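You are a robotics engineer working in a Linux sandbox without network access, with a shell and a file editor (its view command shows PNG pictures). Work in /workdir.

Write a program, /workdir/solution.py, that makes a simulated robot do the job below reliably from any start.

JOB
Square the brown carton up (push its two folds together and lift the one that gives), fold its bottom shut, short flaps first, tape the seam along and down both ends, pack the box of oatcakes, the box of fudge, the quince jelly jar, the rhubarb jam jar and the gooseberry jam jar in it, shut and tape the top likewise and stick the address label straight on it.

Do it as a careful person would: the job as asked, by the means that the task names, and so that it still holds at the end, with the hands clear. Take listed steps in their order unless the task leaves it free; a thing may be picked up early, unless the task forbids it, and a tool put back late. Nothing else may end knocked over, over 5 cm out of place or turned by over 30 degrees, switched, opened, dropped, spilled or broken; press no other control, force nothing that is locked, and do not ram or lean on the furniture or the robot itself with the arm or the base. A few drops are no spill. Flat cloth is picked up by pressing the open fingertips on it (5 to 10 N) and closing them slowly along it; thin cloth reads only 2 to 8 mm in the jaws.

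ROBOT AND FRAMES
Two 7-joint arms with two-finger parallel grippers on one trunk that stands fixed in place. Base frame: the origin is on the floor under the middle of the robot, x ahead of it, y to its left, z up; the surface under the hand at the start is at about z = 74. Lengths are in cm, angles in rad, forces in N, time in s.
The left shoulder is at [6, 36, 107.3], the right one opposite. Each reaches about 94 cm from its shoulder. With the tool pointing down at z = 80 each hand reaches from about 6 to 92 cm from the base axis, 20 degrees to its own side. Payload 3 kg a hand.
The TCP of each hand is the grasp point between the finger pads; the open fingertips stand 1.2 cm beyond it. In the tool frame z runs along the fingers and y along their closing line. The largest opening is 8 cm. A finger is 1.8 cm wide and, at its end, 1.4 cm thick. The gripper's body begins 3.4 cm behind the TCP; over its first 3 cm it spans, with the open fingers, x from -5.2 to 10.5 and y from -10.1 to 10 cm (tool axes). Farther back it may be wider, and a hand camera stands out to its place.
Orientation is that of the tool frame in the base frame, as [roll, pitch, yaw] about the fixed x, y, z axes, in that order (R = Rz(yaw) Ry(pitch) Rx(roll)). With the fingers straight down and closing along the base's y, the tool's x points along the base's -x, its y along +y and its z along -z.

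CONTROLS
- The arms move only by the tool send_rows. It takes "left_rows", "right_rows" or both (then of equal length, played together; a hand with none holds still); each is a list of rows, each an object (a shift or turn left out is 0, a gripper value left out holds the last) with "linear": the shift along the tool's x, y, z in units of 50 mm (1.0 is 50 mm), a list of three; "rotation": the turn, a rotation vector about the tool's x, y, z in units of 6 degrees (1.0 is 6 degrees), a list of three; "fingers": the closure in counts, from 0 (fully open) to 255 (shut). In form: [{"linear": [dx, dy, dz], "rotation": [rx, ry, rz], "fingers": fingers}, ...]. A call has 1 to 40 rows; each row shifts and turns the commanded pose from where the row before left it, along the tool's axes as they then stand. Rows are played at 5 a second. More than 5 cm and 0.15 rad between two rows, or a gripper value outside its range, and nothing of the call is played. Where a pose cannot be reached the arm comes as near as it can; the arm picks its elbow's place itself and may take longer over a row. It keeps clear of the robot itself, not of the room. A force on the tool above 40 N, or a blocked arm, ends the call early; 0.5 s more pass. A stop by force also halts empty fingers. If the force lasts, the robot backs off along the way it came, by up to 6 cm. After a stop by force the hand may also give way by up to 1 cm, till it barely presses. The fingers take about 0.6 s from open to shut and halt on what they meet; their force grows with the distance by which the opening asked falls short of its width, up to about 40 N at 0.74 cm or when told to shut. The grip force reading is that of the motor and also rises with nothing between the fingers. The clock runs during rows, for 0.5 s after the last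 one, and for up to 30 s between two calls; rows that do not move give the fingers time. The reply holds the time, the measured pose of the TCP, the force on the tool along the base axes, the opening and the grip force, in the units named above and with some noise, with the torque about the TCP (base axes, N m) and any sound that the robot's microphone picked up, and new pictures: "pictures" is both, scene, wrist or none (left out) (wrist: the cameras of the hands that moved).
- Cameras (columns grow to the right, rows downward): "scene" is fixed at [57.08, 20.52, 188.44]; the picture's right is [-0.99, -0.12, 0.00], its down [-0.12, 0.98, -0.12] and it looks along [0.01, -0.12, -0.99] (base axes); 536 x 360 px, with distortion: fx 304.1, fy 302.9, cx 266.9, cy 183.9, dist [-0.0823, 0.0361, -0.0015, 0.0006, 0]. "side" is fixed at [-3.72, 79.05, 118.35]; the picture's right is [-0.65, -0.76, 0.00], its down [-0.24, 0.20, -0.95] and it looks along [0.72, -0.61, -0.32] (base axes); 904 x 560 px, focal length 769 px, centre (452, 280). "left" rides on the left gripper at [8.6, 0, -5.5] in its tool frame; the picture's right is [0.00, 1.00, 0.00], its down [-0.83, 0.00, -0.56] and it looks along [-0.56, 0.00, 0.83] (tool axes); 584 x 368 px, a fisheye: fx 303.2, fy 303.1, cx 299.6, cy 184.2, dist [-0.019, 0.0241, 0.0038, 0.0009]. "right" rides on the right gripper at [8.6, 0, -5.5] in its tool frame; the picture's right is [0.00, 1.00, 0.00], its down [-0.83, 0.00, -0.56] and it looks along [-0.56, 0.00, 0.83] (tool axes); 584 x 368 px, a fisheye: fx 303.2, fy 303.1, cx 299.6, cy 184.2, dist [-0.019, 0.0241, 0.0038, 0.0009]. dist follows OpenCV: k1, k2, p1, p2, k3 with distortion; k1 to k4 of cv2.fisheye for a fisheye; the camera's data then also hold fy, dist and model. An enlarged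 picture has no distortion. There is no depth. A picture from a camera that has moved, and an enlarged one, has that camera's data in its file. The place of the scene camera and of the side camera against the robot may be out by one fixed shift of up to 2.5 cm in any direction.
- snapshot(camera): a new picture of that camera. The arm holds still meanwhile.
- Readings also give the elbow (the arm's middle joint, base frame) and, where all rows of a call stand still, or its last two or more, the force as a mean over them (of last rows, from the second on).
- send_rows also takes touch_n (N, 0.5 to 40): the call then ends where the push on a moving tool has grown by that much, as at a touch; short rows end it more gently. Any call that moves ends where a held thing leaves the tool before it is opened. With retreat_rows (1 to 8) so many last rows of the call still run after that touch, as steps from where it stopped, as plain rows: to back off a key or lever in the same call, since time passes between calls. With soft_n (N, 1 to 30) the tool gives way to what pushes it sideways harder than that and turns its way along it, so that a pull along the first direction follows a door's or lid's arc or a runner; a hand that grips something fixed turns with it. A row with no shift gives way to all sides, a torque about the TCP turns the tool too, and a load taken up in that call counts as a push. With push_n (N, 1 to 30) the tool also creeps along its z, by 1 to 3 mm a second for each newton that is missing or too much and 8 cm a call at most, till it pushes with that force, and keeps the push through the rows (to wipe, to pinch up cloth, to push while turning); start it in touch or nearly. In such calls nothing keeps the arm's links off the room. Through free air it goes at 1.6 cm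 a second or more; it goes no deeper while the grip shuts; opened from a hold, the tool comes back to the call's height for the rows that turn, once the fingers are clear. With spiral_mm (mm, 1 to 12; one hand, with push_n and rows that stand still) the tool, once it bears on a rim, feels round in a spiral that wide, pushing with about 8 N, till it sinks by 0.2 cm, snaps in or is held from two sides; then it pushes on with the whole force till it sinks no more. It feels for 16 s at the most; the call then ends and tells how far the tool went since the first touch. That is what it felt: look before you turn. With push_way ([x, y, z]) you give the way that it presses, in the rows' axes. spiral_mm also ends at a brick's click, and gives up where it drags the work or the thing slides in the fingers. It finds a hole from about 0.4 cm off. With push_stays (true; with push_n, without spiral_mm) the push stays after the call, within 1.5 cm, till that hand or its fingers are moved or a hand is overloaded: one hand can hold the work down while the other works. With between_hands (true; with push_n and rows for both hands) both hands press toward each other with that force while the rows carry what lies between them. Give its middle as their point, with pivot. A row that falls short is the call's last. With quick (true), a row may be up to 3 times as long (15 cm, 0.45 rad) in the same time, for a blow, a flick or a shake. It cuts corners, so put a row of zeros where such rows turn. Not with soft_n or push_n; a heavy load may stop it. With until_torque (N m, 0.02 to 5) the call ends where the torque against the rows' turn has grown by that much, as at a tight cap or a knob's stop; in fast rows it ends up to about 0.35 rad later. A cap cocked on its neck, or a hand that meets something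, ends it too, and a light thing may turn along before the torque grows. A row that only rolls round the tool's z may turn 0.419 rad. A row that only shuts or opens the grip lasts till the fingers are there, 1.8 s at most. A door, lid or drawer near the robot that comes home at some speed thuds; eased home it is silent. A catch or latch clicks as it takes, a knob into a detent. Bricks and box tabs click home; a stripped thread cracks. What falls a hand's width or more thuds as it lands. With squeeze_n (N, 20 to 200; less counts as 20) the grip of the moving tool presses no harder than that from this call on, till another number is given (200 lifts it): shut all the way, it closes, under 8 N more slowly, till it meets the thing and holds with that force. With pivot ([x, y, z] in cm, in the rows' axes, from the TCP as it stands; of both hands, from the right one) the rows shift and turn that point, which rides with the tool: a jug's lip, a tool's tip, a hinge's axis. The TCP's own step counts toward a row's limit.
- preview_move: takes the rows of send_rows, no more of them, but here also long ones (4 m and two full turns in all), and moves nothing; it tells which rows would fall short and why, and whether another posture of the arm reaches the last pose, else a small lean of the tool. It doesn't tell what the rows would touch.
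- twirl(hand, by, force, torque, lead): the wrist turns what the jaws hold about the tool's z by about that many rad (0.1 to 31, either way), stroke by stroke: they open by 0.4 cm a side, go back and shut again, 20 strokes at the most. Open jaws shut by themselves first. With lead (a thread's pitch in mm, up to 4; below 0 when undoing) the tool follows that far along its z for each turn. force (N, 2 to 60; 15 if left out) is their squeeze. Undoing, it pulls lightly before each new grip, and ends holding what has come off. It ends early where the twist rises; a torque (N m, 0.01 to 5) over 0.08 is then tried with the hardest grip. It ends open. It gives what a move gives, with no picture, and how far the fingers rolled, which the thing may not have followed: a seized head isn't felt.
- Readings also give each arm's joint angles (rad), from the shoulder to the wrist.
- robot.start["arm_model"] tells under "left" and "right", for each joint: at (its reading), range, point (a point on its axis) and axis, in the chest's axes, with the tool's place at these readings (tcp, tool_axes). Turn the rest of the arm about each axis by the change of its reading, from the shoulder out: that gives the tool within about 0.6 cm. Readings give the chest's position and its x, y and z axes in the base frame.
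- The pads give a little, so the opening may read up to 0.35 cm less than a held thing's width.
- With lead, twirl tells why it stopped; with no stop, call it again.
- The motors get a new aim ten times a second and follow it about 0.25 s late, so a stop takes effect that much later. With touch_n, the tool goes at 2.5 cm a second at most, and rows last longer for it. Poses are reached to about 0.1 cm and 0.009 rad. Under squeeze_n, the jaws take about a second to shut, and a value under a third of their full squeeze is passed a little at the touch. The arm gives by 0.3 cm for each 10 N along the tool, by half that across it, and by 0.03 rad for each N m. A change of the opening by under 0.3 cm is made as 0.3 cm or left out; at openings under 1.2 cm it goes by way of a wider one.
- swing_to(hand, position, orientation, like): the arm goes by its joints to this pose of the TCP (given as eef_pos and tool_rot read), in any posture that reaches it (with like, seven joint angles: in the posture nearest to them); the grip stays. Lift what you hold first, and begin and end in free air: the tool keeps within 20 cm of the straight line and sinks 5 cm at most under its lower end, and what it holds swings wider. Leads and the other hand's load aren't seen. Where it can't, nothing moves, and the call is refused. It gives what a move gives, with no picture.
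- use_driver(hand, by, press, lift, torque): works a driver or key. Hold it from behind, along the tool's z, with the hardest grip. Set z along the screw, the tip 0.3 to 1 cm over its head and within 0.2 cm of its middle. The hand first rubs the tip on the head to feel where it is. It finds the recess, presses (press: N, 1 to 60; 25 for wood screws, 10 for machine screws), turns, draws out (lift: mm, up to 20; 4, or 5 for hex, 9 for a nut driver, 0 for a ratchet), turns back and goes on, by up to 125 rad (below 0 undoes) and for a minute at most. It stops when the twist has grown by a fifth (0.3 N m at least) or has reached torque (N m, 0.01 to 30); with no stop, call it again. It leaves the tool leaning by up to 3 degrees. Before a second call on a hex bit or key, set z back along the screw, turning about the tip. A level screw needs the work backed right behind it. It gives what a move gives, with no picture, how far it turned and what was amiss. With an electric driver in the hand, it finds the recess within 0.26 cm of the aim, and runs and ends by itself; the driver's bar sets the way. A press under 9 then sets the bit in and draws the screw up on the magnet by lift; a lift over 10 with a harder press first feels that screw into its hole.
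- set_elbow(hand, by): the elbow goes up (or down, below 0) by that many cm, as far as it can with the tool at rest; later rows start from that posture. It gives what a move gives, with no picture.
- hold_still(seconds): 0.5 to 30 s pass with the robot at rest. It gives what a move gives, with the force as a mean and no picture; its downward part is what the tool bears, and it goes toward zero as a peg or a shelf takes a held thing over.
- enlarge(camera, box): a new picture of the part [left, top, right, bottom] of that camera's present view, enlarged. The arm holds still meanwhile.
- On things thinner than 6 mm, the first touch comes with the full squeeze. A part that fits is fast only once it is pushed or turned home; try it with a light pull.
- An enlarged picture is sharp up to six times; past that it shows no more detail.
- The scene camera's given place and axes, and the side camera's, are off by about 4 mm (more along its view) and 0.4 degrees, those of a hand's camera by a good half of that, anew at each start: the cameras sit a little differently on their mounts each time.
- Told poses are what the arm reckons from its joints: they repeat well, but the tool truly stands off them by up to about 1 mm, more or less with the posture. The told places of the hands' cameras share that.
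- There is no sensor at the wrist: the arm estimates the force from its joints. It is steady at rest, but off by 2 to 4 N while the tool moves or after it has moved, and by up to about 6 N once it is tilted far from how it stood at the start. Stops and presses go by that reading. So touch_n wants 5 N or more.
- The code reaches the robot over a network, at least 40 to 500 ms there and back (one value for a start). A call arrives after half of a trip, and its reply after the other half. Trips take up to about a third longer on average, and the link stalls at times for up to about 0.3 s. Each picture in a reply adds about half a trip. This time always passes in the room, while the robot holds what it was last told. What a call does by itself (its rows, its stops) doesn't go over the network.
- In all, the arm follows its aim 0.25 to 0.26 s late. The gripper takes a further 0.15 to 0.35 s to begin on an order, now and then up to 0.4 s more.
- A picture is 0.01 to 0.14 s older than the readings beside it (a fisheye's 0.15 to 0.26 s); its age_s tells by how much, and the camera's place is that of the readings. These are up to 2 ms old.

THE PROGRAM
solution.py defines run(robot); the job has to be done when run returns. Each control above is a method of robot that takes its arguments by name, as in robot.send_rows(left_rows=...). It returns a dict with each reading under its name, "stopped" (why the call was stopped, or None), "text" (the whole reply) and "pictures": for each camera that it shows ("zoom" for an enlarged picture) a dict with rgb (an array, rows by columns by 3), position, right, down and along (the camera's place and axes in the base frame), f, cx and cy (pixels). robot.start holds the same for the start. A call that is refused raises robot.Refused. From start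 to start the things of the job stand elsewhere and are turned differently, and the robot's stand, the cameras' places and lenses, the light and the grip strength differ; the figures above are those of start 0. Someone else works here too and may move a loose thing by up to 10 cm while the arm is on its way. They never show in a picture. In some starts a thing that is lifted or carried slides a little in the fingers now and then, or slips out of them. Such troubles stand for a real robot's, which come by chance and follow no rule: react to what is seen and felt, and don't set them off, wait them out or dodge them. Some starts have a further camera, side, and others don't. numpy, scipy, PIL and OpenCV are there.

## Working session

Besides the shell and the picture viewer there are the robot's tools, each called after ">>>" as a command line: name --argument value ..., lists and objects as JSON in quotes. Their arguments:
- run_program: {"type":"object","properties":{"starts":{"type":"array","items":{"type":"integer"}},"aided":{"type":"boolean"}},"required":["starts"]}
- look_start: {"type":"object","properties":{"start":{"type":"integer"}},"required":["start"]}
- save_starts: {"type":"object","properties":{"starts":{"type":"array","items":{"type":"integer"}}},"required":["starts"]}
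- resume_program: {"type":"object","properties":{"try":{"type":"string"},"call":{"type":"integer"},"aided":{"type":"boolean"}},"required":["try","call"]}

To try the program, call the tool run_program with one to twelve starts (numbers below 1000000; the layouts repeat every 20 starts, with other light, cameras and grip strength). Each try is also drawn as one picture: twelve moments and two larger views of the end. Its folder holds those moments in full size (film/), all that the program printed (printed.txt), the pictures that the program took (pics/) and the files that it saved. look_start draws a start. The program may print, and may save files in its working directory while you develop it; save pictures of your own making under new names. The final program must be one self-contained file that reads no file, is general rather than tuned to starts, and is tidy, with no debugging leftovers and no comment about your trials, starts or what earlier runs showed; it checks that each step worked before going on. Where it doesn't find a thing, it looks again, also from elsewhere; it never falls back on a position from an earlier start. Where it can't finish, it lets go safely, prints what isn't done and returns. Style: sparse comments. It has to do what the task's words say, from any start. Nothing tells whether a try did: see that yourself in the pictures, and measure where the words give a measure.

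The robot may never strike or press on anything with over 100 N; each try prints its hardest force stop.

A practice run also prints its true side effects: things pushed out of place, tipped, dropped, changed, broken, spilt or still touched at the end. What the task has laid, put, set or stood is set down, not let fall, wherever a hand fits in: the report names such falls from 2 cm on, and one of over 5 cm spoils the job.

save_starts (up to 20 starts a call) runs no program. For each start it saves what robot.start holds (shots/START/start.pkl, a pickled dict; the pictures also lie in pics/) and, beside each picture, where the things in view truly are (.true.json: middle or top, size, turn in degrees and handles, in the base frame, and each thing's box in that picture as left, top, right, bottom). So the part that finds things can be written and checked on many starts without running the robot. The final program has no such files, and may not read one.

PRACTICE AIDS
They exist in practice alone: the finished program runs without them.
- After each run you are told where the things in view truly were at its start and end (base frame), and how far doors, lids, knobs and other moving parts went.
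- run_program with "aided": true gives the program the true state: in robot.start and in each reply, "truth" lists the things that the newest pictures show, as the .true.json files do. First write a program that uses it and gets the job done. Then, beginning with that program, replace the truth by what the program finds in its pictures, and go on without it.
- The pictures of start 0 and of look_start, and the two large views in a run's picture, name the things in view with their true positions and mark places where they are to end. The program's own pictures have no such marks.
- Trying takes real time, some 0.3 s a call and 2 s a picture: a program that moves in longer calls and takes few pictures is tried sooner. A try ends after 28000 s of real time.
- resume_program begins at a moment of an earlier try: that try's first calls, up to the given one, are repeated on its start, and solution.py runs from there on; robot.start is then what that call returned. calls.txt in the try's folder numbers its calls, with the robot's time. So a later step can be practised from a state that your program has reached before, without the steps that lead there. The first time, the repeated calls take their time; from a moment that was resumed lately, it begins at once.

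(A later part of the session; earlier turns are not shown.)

```bash
cd /workdir && ls && cat runs/070_start30/log.txt | tail -50
```

```text
dev
pics
runs
shots
solution.py
src
start0
#153 ready:651 t=295 L[ 57.8  14.6 114. ] F[1 0 1] w7.99 | [57.9, 8.9, 85.9] 178.0/90
#154 ready:651 t=297 R[ 56.9 -11.5 114. ] F[ 0 -2  1] w7.99
SEE [57.35  1.61 -1.96] -> [57.34  1.7  -1.87] 0 [ 88.  90.  93. 103.  96.] [410 0.001 0.05] cpu 0.6 | true [57.9, 8.9, 85.9] 178.0/90 bb=90 Bw=93 fb=90 ft=1 lb=90 lw=87 rb=90 rw=87
#157 aside:654 t=300 L[ 58.2  31.7 112. ] F[ 3 -1  1] w7.99
#158 take_gun:1086 t=302 R[ 56.6 -36.1 106.2] F[ 0 -2  1] w7.99
#160 take_gun:1093 t=306 R[ 53.8 -35.5  83.3] F[ 0 -1  2] w4.80
#161 take_gun:1094 t=308 R[ 53.8 -35.5  78.3] F[ 1 -2  2] w4.80
#162 take_gun:1094 t=310 R[ 53.8 -35.5  78.3] F[ 1 -2  3] w2.18
#164 take_gun:1098 t=315 R[ 65.6 -34.3  97.8] F[ 0  0 -3] w2.18
#165 drops:1705 t=318 R[ 67.  -15.9 112.7] F[-1  0 -4] w2.18
#166 drops:1705 t=319 R[ 68.1 -12.  112.5] F[ 0  0 -4] w2.18
#167 drops:1706 t=320 R[ 67.1 -16.  112.5] F[ 0 -1 -4] w2.18
#168 release:661 t=322 R[ 67.1 -16.  112.5] F[ 0 -1  0] w4.49 heard: thud
#169 drops:1707 t=325
DROP 1
#170 drops:1708 t=326 R[ 67.  -24.  114.7] F[0 1 1] w4.49
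#171 truth_locate:1687 t=329 R[ 56.5 -24.  118. ] F[ 0 -2  1] w4.49
#172 truth_locate:1687 t=332 L[ 56.5  24.  118. ] F[2 1 0] w7.99
GUNPOSE gun [ 67.8 -23.7  79.8] head 115 slope 3 roll 178 116.0 176 carton [57.9, 8.9, 85.9] 90
#175 truth_locate:1694 t=335 R[ 63.  -36.6 106. ] F[ 0 -1  1] w4.49
#177 truth_locate:1694 t=338 R[ 71.  -44.5 106. ] F[ 0 -1  0] w4.49
RETRY Trouble('the tape gun lies where the hand cannot get at it') [('fetch_gun', 1192), ('rehang_gun', 1145), ('end_grip', 1139)] [410 0.001 0.05] [172 0.000 0.00]
#179 truth_locate:1687 t=342 R[ 56.5 -24.1 118. ] F[ 0 -2  2] w4.49
#180 truth_locate:1687 t=343
GUNPOSE gun [ 67.8 -23.7  79.8] head 115 slope 3 roll 178 116.0 176 carton [57.9, 8.9, 85.9] 90
#183 truth_locate:1694 t=346 R[ 63.  -36.5 105.9] F[ 0 -1  2] w4.49
#185 truth_locate:1694 t=350 R[ 71.  -44.4 106. ] F[-1 -1  1] w4.49
RETRY Trouble('the tape gun lies where the hand cannot get at it') [('fetch_gun', 1192), ('rehang_gun', 1145), ('end_grip', 1139)] [410 0.001 0.05] [172 0.000 0.00]
#187 truth_locate:1687 t=354 R[ 56.4 -23.9 118. ] F[ 0 -1  0] w4.49
#188 truth_locate:1687 t=355
GUNPOSE gun [ 67.8 -23.7  79.8] head 115 slope 3 roll 178 116.0 176 carton [57.9, 8.9, 85.9] 90
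#191 truth_locate:1694 t=357 R[ 63.  -36.5 106. ] F[-1 -1  2] w4.49
#193 truth_locate:1694 t=361 R[ 71.  -44.5 106. ] F[-1 -1  1] w4.49
FAILED Trouble('the tape gun lies where the hand cannot get at it') [('drops', 1710), ('persist', 696), ('<lambda>', 1710), ('fetch_gun', 1192), ('rehang_gun', 1145), ('end_grip', 1139)]
```

```bash
cd /workdir && wc -l src/*.py dev/*.py && cat dev/build.py && cat dev/whole.py && cat dev/drops.py && cat /tmp/t.py
```

```text
   222 src/core.py
   944 src/job.py
   363 src/sight.py
     7 dev/build.py
    26 dev/drops.py
   148 dev/harness.py
   299 dev/job_ctx3.py
   646 dev/job_ctx5.py
    20 dev/kin.py
   195 dev/lib.py
    15 dev/lib_t.py
    13 dev/mont.py
    19 dev/plan.py
    16 dev/shots.py
    54 dev/smoke.py
    20 dev/stand.py
     7 dev/truths.py
    13 dev/vis.py
     1 dev/whole.py
  3028 total
import sys,os
# usage: build.py [tail]   -> solution.py
parts=[open('/workdir/src/%s.py'%n).read().rstrip()+'\n' for n in ('core','sight','job') if os.path.exists('/workdir/src/%s.py'%n)]
s='\n\n'.join(parts)
if len(sys.argv)>1: s+='\n\n'+open('/workdir/dev/harness.py').read()+'\n'+open(sys.argv[1]).read()
open('/workdir/solution.py','w').write(s)
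compile(s,'solution.py','exec')
def trial(robot): whole(robot)
def truth_locate(self,level):
    arms=self.arms
    for h in ('right','left'): arms.swing(h,(vec(self.edge+19,24*SIDE[h],118),leaning(-X,-15)))
    TRUTH.pop('red tape gun',None); self.look(*SIDE)
    if 'red tape gun' not in TRUTH: _truth(arms.robot.snapshot(camera='scene'))
    t=TRUTH['red tape gun']; o,R=true_gun(t); log('GUNPOSE',gun_text(o,R),t['yaw'],t['tilt'],'carton',TRUTH['brown carton']['centre'],TRUTH['brown carton']['tilt'])
    if not(R[2,2]>.99 and np.linalg.norm((o[:2]-self.gun_home[:2]))<3):
        for heading in (180,270):
            with suppress(Trouble):
                arms.swing('right',(vec(*t['handles'][0][:2],106)+way(heading)*8,leaning(way(heading)))); self.look('right')
    return o,R
POSES=[(None,),(10,3,10,-16),(11,3,10,-12),(12.8,3,10,-3),(-4,4,20,-8),(8,4,10,-16),(3,4,15,-12),(12.8,-3,10,0)]
def drops(robot,run,call,level,order):
    job=JOB[0]=Job(robot); load_state(job,run,call); arms=job.arms
    for k in order:
        job.ready(*SIDE)
        with suppress(Trouble): job.see_flaps(level,(90,90))
        job.aside('left',30); job.take_gun()
        def gun(x,z,lean,y=0): return job.holding(job.at(x,y,level+.35+z),job.gun_axes(lean))
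        if POSES[k][0] is not None:
            arms.go('right',gun(10,3,10,-16)); arms.swing('right',gun(11,3,10,-12)); x,z,lean,y=POSES[k]
            arms.go('right',gun(x,max(z,3),lean,y),gun(x,z,lean,y))
        job.release('right',4.5); arms.note(robot.hold_still(seconds=2)); log('DROP',k)
        arms.go('right',arms.shifted('right',-arms.aim['right'][1][:,2]*8+Z*3))
        save_state(job,'drop')
        job.persist(lambda:job.fetch_gun(level),3)
def truth_locate(self,level):
    arms=self.arms
    for h in ('right','left'): arms.swing(h,(vec(self.edge+19,24*SIDE[h],118),leaning(-X,-15)))
    TRUTH.pop('red tape gun',None); self.look(*SIDE)
    if 'red tape gun' not in TRUTH: _truth(arms.robot.snapshot(camera='scene'))
    t=TRUTH['red tape gun']; o,R=true_gun(t); log('GUNPOSE',gun_text(o,R),t['yaw'],t['tilt'],'carton',TRUTH['brown carton']['centre'],TRUTH['brown carton']['tilt'])
    if not(R[2,2]>.99 and np.linalg.norm((o[:2]-self.gun_home[:2]))<3):
        for heading in (180,270):
            with suppress(Trouble):
                arms.swing('right',(vec(*t['handles'][0][:2],106)+way(heading)*8,leaning(way(heading)))); self.look('right')
    return o,R
POSES=[(None,),(10,3,10,-16),(11,3,10,-12),(12.8,3,10,-3),(-4,4,20,-8),(8,4,10,-16),(3,4,15,-12),(12.8,-3,10,0)]
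def drops(robot,run,call,level,order):
    job=JOB[0]=Job(robot); load_state(job,run,call); arms=job.arms
    for k in order:
        job.ready(*SIDE)
        with suppress(Trouble): job.see_flaps(level,(90,90))
        job.aside('left',30); job.take_gun()
        def gun(x,z,lean,y=0): return job.holding(job.at(x,y,level+.35+z),job.gun_axes(lean))
        if POSES[k][0] is not None:
            arms.go('right',gun(10,3,10,-16)); arms.swing('right',gun(11,3,10,-12)); x,z,lean,y=POSES[k]
            arms.go('right',gun(x,max(z,3),lean,y),gun(x,z,lean,y))
        job.release('right',4.5); arms.note(robot.hold_still(seconds=2)); log('DROP',k)
        arms.go('right',arms.shifted('right',-arms.aim['right'][1][:,2]*8+Z*3))
        save_state(job,'drop')
        job.persist(lambda:job.fetch_gun(level),3)
Job.locate_gun=truth_locate
def trial(robot): drops(robot,'069_start30',152,BOTTOM_UP,[1,0,2,5,4,3,6,1,0])
```

```bash
cd /workdir && cat src/core.py && cat dev/harness.py
```

```text
"""Erect, tape, pack, close and label a carton with two arms. Lengths in cm, angles in degrees."""
import math
from collections import Counter
from contextlib import suppress
from itertools import product

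import cv2
import numpy as np
from scipy.spatial.transform import Rotation

X, Y, Z = np.eye(3)
SIDE = {"left": 1, "right": -1}
TABLE = 74.0
OPEN, SHUT = 8.0, 0.0
DESCENT = 2.2  # per row at most, which keeps an unforeseen contact mild


class Trouble(Exception):
    """A step did not work."""


class Slip(Trouble):
    """The held thing left the fingers."""


def vec(*values):
    return np.array(values, float)


def unit(v):
    return np.asarray(v, float) / np.linalg.norm(v)


def sin(angle):
    return math.sin(math.radians(angle))


def cos(angle):
    return math.cos(math.radians(angle))


def way(heading):
    return vec(cos(heading), sin(heading), 0)


def wrap(angle, period=360):
    return (angle + period / 2) % period - period / 2


def turned(vector):
    return Rotation.from_rotvec(vector).as_matrix()


def rotvec(matrix):
    return Rotation.from_matrix(matrix).as_rotvec()


def rot(axis, angle):
    return turned(unit(axis) * math.radians(angle))


def frame(z, x):
    z = unit(z)
    x = unit(x - z * (x @ z))
    return np.column_stack([x, np.cross(z, x), z])


def leaning(out, tilt=0.0):
    """Tool axes: fingers down, camera towards `out`, the wrist leaning that way by `tilt`."""
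    return frame(-Z * cos(tilt) - out * sin(tilt), out * cos(tilt) - Z * sin(tilt))


def placed(point, axes, spot, opening=None):
    """The pose that puts `spot` (tool frame) at `point`."""
    return point - axes @ spot, axes, opening


class Chain:
    """Kinematics of one arm, used to choose postures that are far from the joint limits."""

    def __init__(self, model, chest):
        self.rest = vec(*model["at"])
        self.low, self.high = np.array(model["range"]).T
        self.points = np.array(model["point"]) + chest
        self.axes = np.array([unit(a) for a in model["axis"]])
        self.tcp = vec(*model["tcp"]) + chest
        u, _, v = np.linalg.svd(np.array(model["tool_axes"]).T)
        self.tool = u @ v
        self.skew = [np.cross(np.eye(3), a) for a in self.axes]

    def forward(self, q):
        turn, shift = np.eye(3), np.zeros(3)
        points, axes = np.empty((7, 3)), np.empty((7, 3))
        for i, (angle, k) in enumerate(zip(q - self.rest, self.skew)):
            points[i], axes[i] = turn @ self.points[i] + shift, turn @ self.axes[i]
            turn = turn @ (np.eye(3) + math.sin(angle) * k + (1 - math.cos(angle)) * k @ k)
            shift = points[i] - turn @ self.points[i]
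        return turn @ self.tcp + shift, turn @ self.tool, points, axes

    def solve(self, position, axes, q):
        middle, half = (self.low + self.high) / 2, (self.high - self.low) / 2
        for i in range(60):
            p, r, points, joints = self.forward(q)
            miss = np.r_[(position - p) / 30, rotvec(axes @ r.T)]
            jacobian = np.r_[np.cross(joints, p - points).T / 30, joints.T]
            inverse = jacobian.T @ np.linalg.inv(jacobian @ jacobian.T + 1e-3 * np.eye(6))
            change = inverse @ miss
            if i < 48:
                strain = ((q - middle) / half) ** 5
                strain[2] += 0.15 * q[2]
                change -= 0.5 * (np.eye(7) - inverse @ jacobian) @ strain
            q = np.clip(q + change * min(1, 0.4 / (np.abs(change).max() + 1e-9)), self.low, self.high)
        return 100 * np.abs(miss).max() + (((q - middle) / half) ** 6).sum() / 6 + 0.075 * q[2] ** 2, q

    def posture(self, position, axes):
        """How strained the arm is in a pose, and its elbow-up joint angles there."""
        wrist = position - 21 * axes[:, 2] - self.points[0]
        azimuth = math.atan2(wrist[1], wrist[0]) * np.sign(self.axes[0][2])
        seeds = [vec(azimuth, 0.2, 0, 2.2, j5, 1.0, j7) for j5, j7 in ((0, 0.5), (0, -2), (1.5, -1), (-1.5, -1))]
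        return min((self.solve(position, axes, q) for q in seeds), key=lambda found: found[0])


class Arms:
    """The robot's controls in terms of poses: (position, tool axes, opening or None)."""

    def __init__(self, robot):
        self.robot = robot
        self.state = robot.start
        self.heard = Counter()
        self.chains = {h: Chain(robot.start["arm_model"][h], vec(*robot.start["chest position"])) for h in SIDE}
        self.aim = {h: self.pose(h) for h in SIDE}

    def pose(self, hand):
        axes = Rotation.from_euler("xyz", self.state[hand + "_tool_rot"]).as_matrix()
        return vec(*self.state[hand + "_eef_pos"]), axes

    def force(self, hand):
        return vec(*self.state[hand + "_ft_force"])

    def width(self, hand):
        return self.state[hand + "_width"]

    def note(self, reply):
        self.state = reply
        for line in reply["text"].splitlines():
            if line.startswith("heard:"):
                self.heard.update(line[6:].replace(",", " ").split())
        return reply

    @staticmethod
    def trouble(reply):
        return (Slip if "left the tool" in reply["stopped"] else Trouble)(reply["stopped"])

    def astray(self, hand):
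        (position, axes), (aimed, aimed_axes) = self.pose(hand), self.aim[hand]
        return np.linalg.norm(position - aimed) > 2.2 or np.linalg.norm(rotvec(axes.T @ aimed_axes)) > 0.15

    def rows(self, paths, step, turn):
        rows, trail = {h: [] for h in paths}, {h: [self.aim[h]] for h in paths}
        for poses in zip(*paths.values()):
            count = 1
            for hand, (position, axes, _) in zip(paths, poses):
                p, r = trail[hand][-1]
                need = max(np.linalg.norm(position - p) / step, (p - position)[2] / DESCENT, np.linalg.norm(rotvec(r.T @ axes)) / turn)
                count = max(count, math.ceil(need - 1e-6))
            for hand, (position, axes, opening) in zip(paths, poses):
                p, r = trail[hand][-1]
                shift, twist = (position - p) / count, rotvec(r.T @ axes) / count
                for _ in range(count):
                    row = {"linear": list(r.T @ shift / 5), "rotation": list(twist / math.radians(6))}
                    if opening is not None:
                        row["fingers"] = int(round(255 * (1 - min(max(opening, 0), OPEN) / OPEN)))
                    p, r = p + shift, r @ turned(twist)
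                    rows[hand].append(row)
                    trail[hand].append((p, r))
        return rows, trail

    def move(self, paths, step=3.5, turn=0.14, **options):
        """Go straight through the poses given for each hand. True if a touch ended the move."""
        rows, trail = self.rows(paths, step, turn)
        total = len(next(iter(rows.values())))
        for first in range(0, total, 40):
            reply = self.note(self.robot.send_rows(**{h + "_rows": rows[h][first:first + 40] for h in rows}, **options))
            if reply["stopped"]:
                for hand in paths:
                    self.aim[hand] = self.pose(hand)
                if "touch_n" in options and not any(w in reply["stopped"] for w in ("passed its limit", "left the tool")):
                    return True
                raise self.trouble(reply)
            for hand in paths:
                self.aim[hand] = trail[hand][min(first + 40, total)]
            if any(self.astray(hand) for hand in paths):
                self.aim.update({hand: self.pose(hand) for hand in paths})
                raise Trouble("a hand did not get where it was sent")
        return False

    def go(self, hand, *poses, **options):
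        return self.move({hand: poses}, **options)

    def shifted(self, hand, shift, opening=None):
        return self.aim[hand][0] + shift, self.aim[hand][1], opening

    def grip(self, hand, opening, **options):
        self.go(hand, *[self.shifted(hand, 0, opening)] * 2, **options)
        return self.width(hand)

    def swing(self, hand, pose):
        """A move through free air that also resets the arm's posture; by rows where the arm finds no such way."""
        position, axes = pose[:2]
        target = {"position": list(position), "orientation": list(Rotation.from_matrix(axes).as_euler("xyz")),
                  "like": list(self.chains[hand].posture(position, axes)[1])}
        for share in (0.25, 0.35, 0.5, 1):
            try:
                reply = self.note(self.robot.swing_to(hand=hand, **target))
            except self.robot.Refused:
                p, r = self.aim[hand]
                self.go(hand, (p + (position - p) * share, r @ turned(rotvec(r.T @ axes) * share), None))
                continue
            self.aim[hand] = self.pose(hand)
            if reply["stopped"]:
                raise self.trouble(reply)
            return
import re,sys,os,pickle,traceback,time
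np.set_printoptions(precision=2,suppress=True,linewidth=170)
LOG=open('log.txt','w',buffering=1)
def log(*a): LOG.write(' '.join(map(str,a))+'\n')
START=int(os.getcwd().split('start')[-1].split('_')[0]) if 'start' in os.getcwd() else 0
MODELS=pickle.load(open('/workdir/shots/%d/start.pkl'%(START%20),'rb'))['arm_model']
TRUTH={}; NOW={}; VERBOSE=[True]
def _truth(r):
    if r.get('truth'):
        NOW.clear(); NOW.update({t['name']:t for t in r['truth']}); TRUTH.update(NOW)
def words(r): return [l[:150] for l in r.get('text','').split('\n') if l and not l.startswith(('left_','right_','chest','time_s','truth','stops so','right joints','left joints'))]
def tstr():
    c=NOW.get('brown carton',{})
    return '%s %s/%s '%(c.get('centre'),c.get('yaw'),c.get('tilt'))+' '.join('%s=%.0f'%(''.join(w[0] for w in n.split()[2:4]).replace('bw','Bw'),t['now']) for n,t in sorted(NOW.items()) if 'now' in t)
_note=Arms.note; LAST={}; NCALL=[0]
def note(self,r):
    old=self.state; _note(self,r); _truth(r); NCALL[0]+=1
    f=[x for x in traceback.extract_stack()[:-1] if x.name not in ('move','go','grip','swing','note','<lambda>','both')][-1]
    s='#%d %s:%d t=%.0f'%(CALLS[0],f.name,f.lineno,r['time_s'])
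    for h in SIDE:
        if np.abs(vec(*r[h+'_eef_pos'])-old[h+"_eef_pos"]).max()>.15 or abs(r[h+'_width']-old[h+'_width'])>.1:
            q=vec(*r[h+'_joint angles']); ch=self.chains[h]; m=np.minimum(q-ch.low,ch.high-q)
            s+=' %s%s F%s w%.2f'%(h[0].upper(),np.round(r[h+'_eef_pos'],1),np.round(r[h+'_ft_force']).astype(int),r[h+'_width'])+(' j%d:%.2f'%(m.argmin()+1,m.min()) if m.min()<.12 else '')+(' q3=%.1f'%q[2] if abs(q[2])>1 else '')
    t=re.sub(r" (bb|fb|lb|rb)=90| Bw=93| [lr]w=87| ..=-?[01]\b","",tstr()) if NOW else ""
    if t!=LAST.get('t'): s+=' | '+t; LAST['t']=t
    s=re.sub(r" (bb|fb|lb|rb)=90| Bw=93| [lr]w=87","",s)
    if VERBOSE[0] or words(r): log(s,*words(r))
    return r
Arms.note=note
def zoom(robot,c,p,size):
    import json
    cam=json.load(open('/workdir/shots/%d/pics/000_%s.json'%(START%20,c))); H,W=cv2.imread('/workdir/shots/%d/pics/000_%s.png'%(START%20,c)).shape[:2]
    d=vec(*p)-cam['position']; z=d@cam['along']; u=cam['cx']+cam['f']*(d@cam['right'])/z; v=cam['cy']+cam['f']*(d@cam['down'])/z; r=cam['f']*size/z/2
    _truth(robot.enlarge(camera=c,box=[int(b) for b in (max(0,u-r*W/H),max(0,v-r),min(W,u+r*W/H),min(H,v+r))]))
print=log
def run(robot):
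    robot=Proxy(robot)
    _truth(robot.start)
    try: trial(robot)
    except Exception as e: log('FAILED',repr(e)[:200],[(x.name,x.lineno) for x in traceback.extract_tb(e.__traceback__)][2:])
def cam_pose(target,dist,along,up):
    a=unit(along); Rt=frame(a,up)@frame(vec(-0.56,0,0.83),X).T
    return target-a*dist-Rt@vec(8.6,0,-5.5),Rt,None
SHOTS=[]
def keep(tag,cam,r,**extra):
    _truth(r); pic=dict(r['pictures'][cam if cam in r['pictures'] else 'zoom']); pic['rgb']=cv2.imencode('.png',pic['rgb'])[1]
    pickle.dump(dict(tag=tag,cam=cam,pic=pic,now=dict(NOW),all=dict(TRUTH),**extra),open('shot_%03d_%s_%s.pkl'%(len(SHOTS),tag,cam),'wb')); SHOTS.append(tag)

CALLS=[0]; JOB=[None]
class Proxy:
    def __init__(self,robot): self._r=robot; self.start=dict(robot.start,arm_model=MODELS)
    def __getattr__(self,name):
        a=getattr(self._r,name)
        if name in ('start','Refused') or not callable(a): return a
        def call(**k):
            try: r=a(**k)
            except self._r.Refused as e:
                CALLS[0]+=1; log('#%d REFUSED'%CALLS[0],name,str(e)[:120]); raise
            CALLS[0]+=1
            if name=='snapshot':
                j=JOB[0]; f=[x.name for x in traceback.extract_stack()[:-1] if x.name not in ('look','<lambda>','<listcomp>','see','see_logged','see_flaps')][-1]
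                keep('%04d_%s'%(CALLS[0],f),k['camera'],r,centre=j.centre,heading=j.heading,corner=j.corner,mount=dict(j.mount),cast=dict(j.cast),pose={h:j.arms.pose(h) for h in SIDE})
            return r
        return call
def true_carton(job):
    t=NOW.get('brown carton')
    return t and (t['centre'],t['yaw'],t['tilt'])
_see=Job.see
def see_logged(self,*a,**k):
    before=(*self.centre[:2],self.heading); t0=time.process_time(); del FITS[:]
    try: r=_see(self,*a,**k)
    finally: txt=' '.join('[%.0f %.3f %.2f]'%(f.merit,f.bare,f.around) for f in FITS)
    log('SEE',vec(*before),'->',vec(*self.centre[:2],self.heading),r[0],np.round(r[1]),txt,'cpu %.1f'%(time.process_time()-t0),'| true',tstr() if NOW else '')
    return r
Job.see=see_logged
_let=Job.let_go
def let_logged(self):
    e=sys.exc_info()[1]; log('RETRY',repr(e)[:130],[(x.name,x.lineno) for x in traceback.extract_tb(e.__traceback__) if x.name not in('go','move','<lambda>','persist')] if e else '',' '.join('[%.0f %.3f %.2f]'%(f.merit,f.bare,f.around) for f in FITS[-6:])); _let(self)
Job.let_go=let_logged
_hold=Job.see_hold
def hold_logged(self):
    r=_hold(self); t=NOW.get('red tape gun'); x=''
    if t:
        p,R=self.arms.pose('right'); c=R.T@(vec(*t['centre'])-p); h=R.T@(vec(*t['handles'][0])-p)
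        x='true pivot %.1f centre %s'%(math.degrees(math.atan2(c[2]-h[2],h[0]-c[0])),c)
    log('HOLD',r,self.hold[0]-GUN_GRIP,'pivot %.1f'%math.degrees(math.asin(self.hold[1][0,2])),x,'grip',self.arms.state['right_grasp_force']); return r
Job.see_hold=hold_logged
FITS=[]; _measure=Fit.measure
def measure(self): _measure(self); FITS.append(self); del FITS[:-8]
Fit.measure=measure
TRAIL=[]; STEP=[0]; _rows=Arms.rows
def rows_logged(self,*a):
    rows,trail=_rows(self,*a); j=JOB[0]
    f=[x.name for x in traceback.extract_stack()[:-1] if x.name not in ('move','go','grip','swing','<lambda>','both')][-1]
    if j: TRAIL.append((STEP[0],f,j.centre,j.heading,trail))
    return rows,trail
Arms.rows=rows_logged
def items_now(): return {k.split()[-1 if 'box' in k else 0][:4]:(*v['centre'],v['yaw'],v['tilt']) for k,v in NOW.items() if 'box of' in k or ' jar' in k}
_put=Job.put_in
def put_logged(self,item,*a):
    _put(self,item,*a)
    if TRUTH:
        _truth(self.arms.robot._r.snapshot(camera='scene')); CALLS[0]+=1
        log('PUT',item.name,{k:(*np.round(rot(Z,-self.heading)@(vec(*v[:3])-self.centre),1).tolist(),round(wrap(v[3]-self.heading,90)),v[4]) for k,v in items_now().items() if abs(v[1]-self.centre[1])<12})
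Job.put_in=put_logged
def save_state(job,tag):
    pickle.dump(TRAIL,open('trail.pkl','wb'))
    d={k:v for k,v in job.__dict__.items() if k not in ('arms','items','put_back')}
    d['items']=[{k:v for k,v in i.__dict__.items() if k!='tint'} for i in job.items]; d['aim']=job.arms.aim
    pickle.dump(d,open('state_%04d_%s.pkl'%(CALLS[0],tag),'wb'))
def load_state(job,run,call):
    import glob
    d=pickle.load(open(glob.glob('/workdir/runs/%s*/state_%04d_*.pkl'%(run,call))[0],'rb'))
    for i,v in zip(job.items,d.pop('items')): i.__dict__.update(v)
    job.arms.aim=d.pop('aim'); job.__dict__.update(d); CALLS[0]=call
def whole(robot,first=0,last=99,resume=None):
    job=JOB[0]=Job(robot)
    if resume: load_state(job,*resume)
    for k,(name,step) in list(enumerate(job.steps()))[first:last]:
        save_state(job,str(k)); log('=== STEP',k,name,'call',CALLS[0],'t=%.0f'%job.arms.state['time_s'])
        STEP[0]=k; job.persist(step)
        if k<2: log('edge',job.edge,'gun',job.gun,'label',job.label,'items',[i.pose for i in job.items],'mount',job.mount)
        if k==3: log('spot',job.spot)
    save_state(job,'end'); log('=== END call',CALLS[0],'t=%.0f'%job.arms.state['time_s'])
    return job
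def gun_in_hand(job,robot,tag=''):
    _truth(robot.snapshot(camera='right')); t=NOW.get('red tape gun')
    if not t: return log('GUN unseen')
    p,R=job.arms.pose('right'); c=R.T@(vec(*t['centre'])-p); h=R.T@(vec(*t['handles'][0])-p)
    log('GUN',tag,'centre',c,'handle',h,'pivot %.1f'%math.degrees(math.atan2(c[2]-h[2],h[0]-c[0])),'w',job.arms.width('right'),job.arms.state['right_grasp_force'])
_stripe=View.stripe; STRIPES=[]
def stripe_logged(self,*a): r=_stripe(self,*a); STRIPES.append(r); return r
View.stripe=stripe_logged
_bare=Job.taped
def bare_logged(self,*a):
    del STRIPES[:]; r=_bare(self,*a)
    log('tape',r,np.round(STRIPES[:6],2),np.round(np.reshape(STRIPES[6:],(12,-1)).max(1).min(),2) if STRIPES else ''); return r
Job.taped=bare_logged
HULL=np.concatenate([block((-19,-3.75,1.15),(-5.8,-1.65,4.65))[0],drum(5.4,0,5.3)[0],drum(1.3,0,5.4,10.45,-6.1)[0],drum(1.3,5.3,5.8)[0]])
def true_gun(t):
    from scipy.optimize import least_squares
    c=vec(*t['centre']); d=c-t['handles'][0]
    def res(v):
        R=turned(v); low=(c+(HULL-(-3.7,-1,2.9))@R.T)[:,2].min()-TABLE
        return np.r_[R@(9.4,1.6,0)-d,(math.degrees(math.acos(np.clip(R[2,2],-1,1)))-t['tilt'])*.2,wrap(math.degrees(math.atan2(R[1,0],R[0,0]))-t['yaw'])*.1,low*(.3 if low<0 else .03)]
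    best=min((least_squares(res,rotvec(rot(Z,t['yaw'])@rot(Y,p)@rot(X,r))) for r in (3,60,90,120,177,-60,-90,-120) for p in (-15,15)),key=lambda r:r.cost)
    R=turned(best.x); return c-R@(-3.7,-1,2.9),R
def gun_text(o,R): return 'gun %s head %.0f slope %.0f roll %.0f'%(np.round(o,1),math.degrees(math.atan2(R[1,0],R[0,0])),math.degrees(math.asin(R[2,0])),math.degrees(math.atan2(R[2,1],R[2,2])))
```

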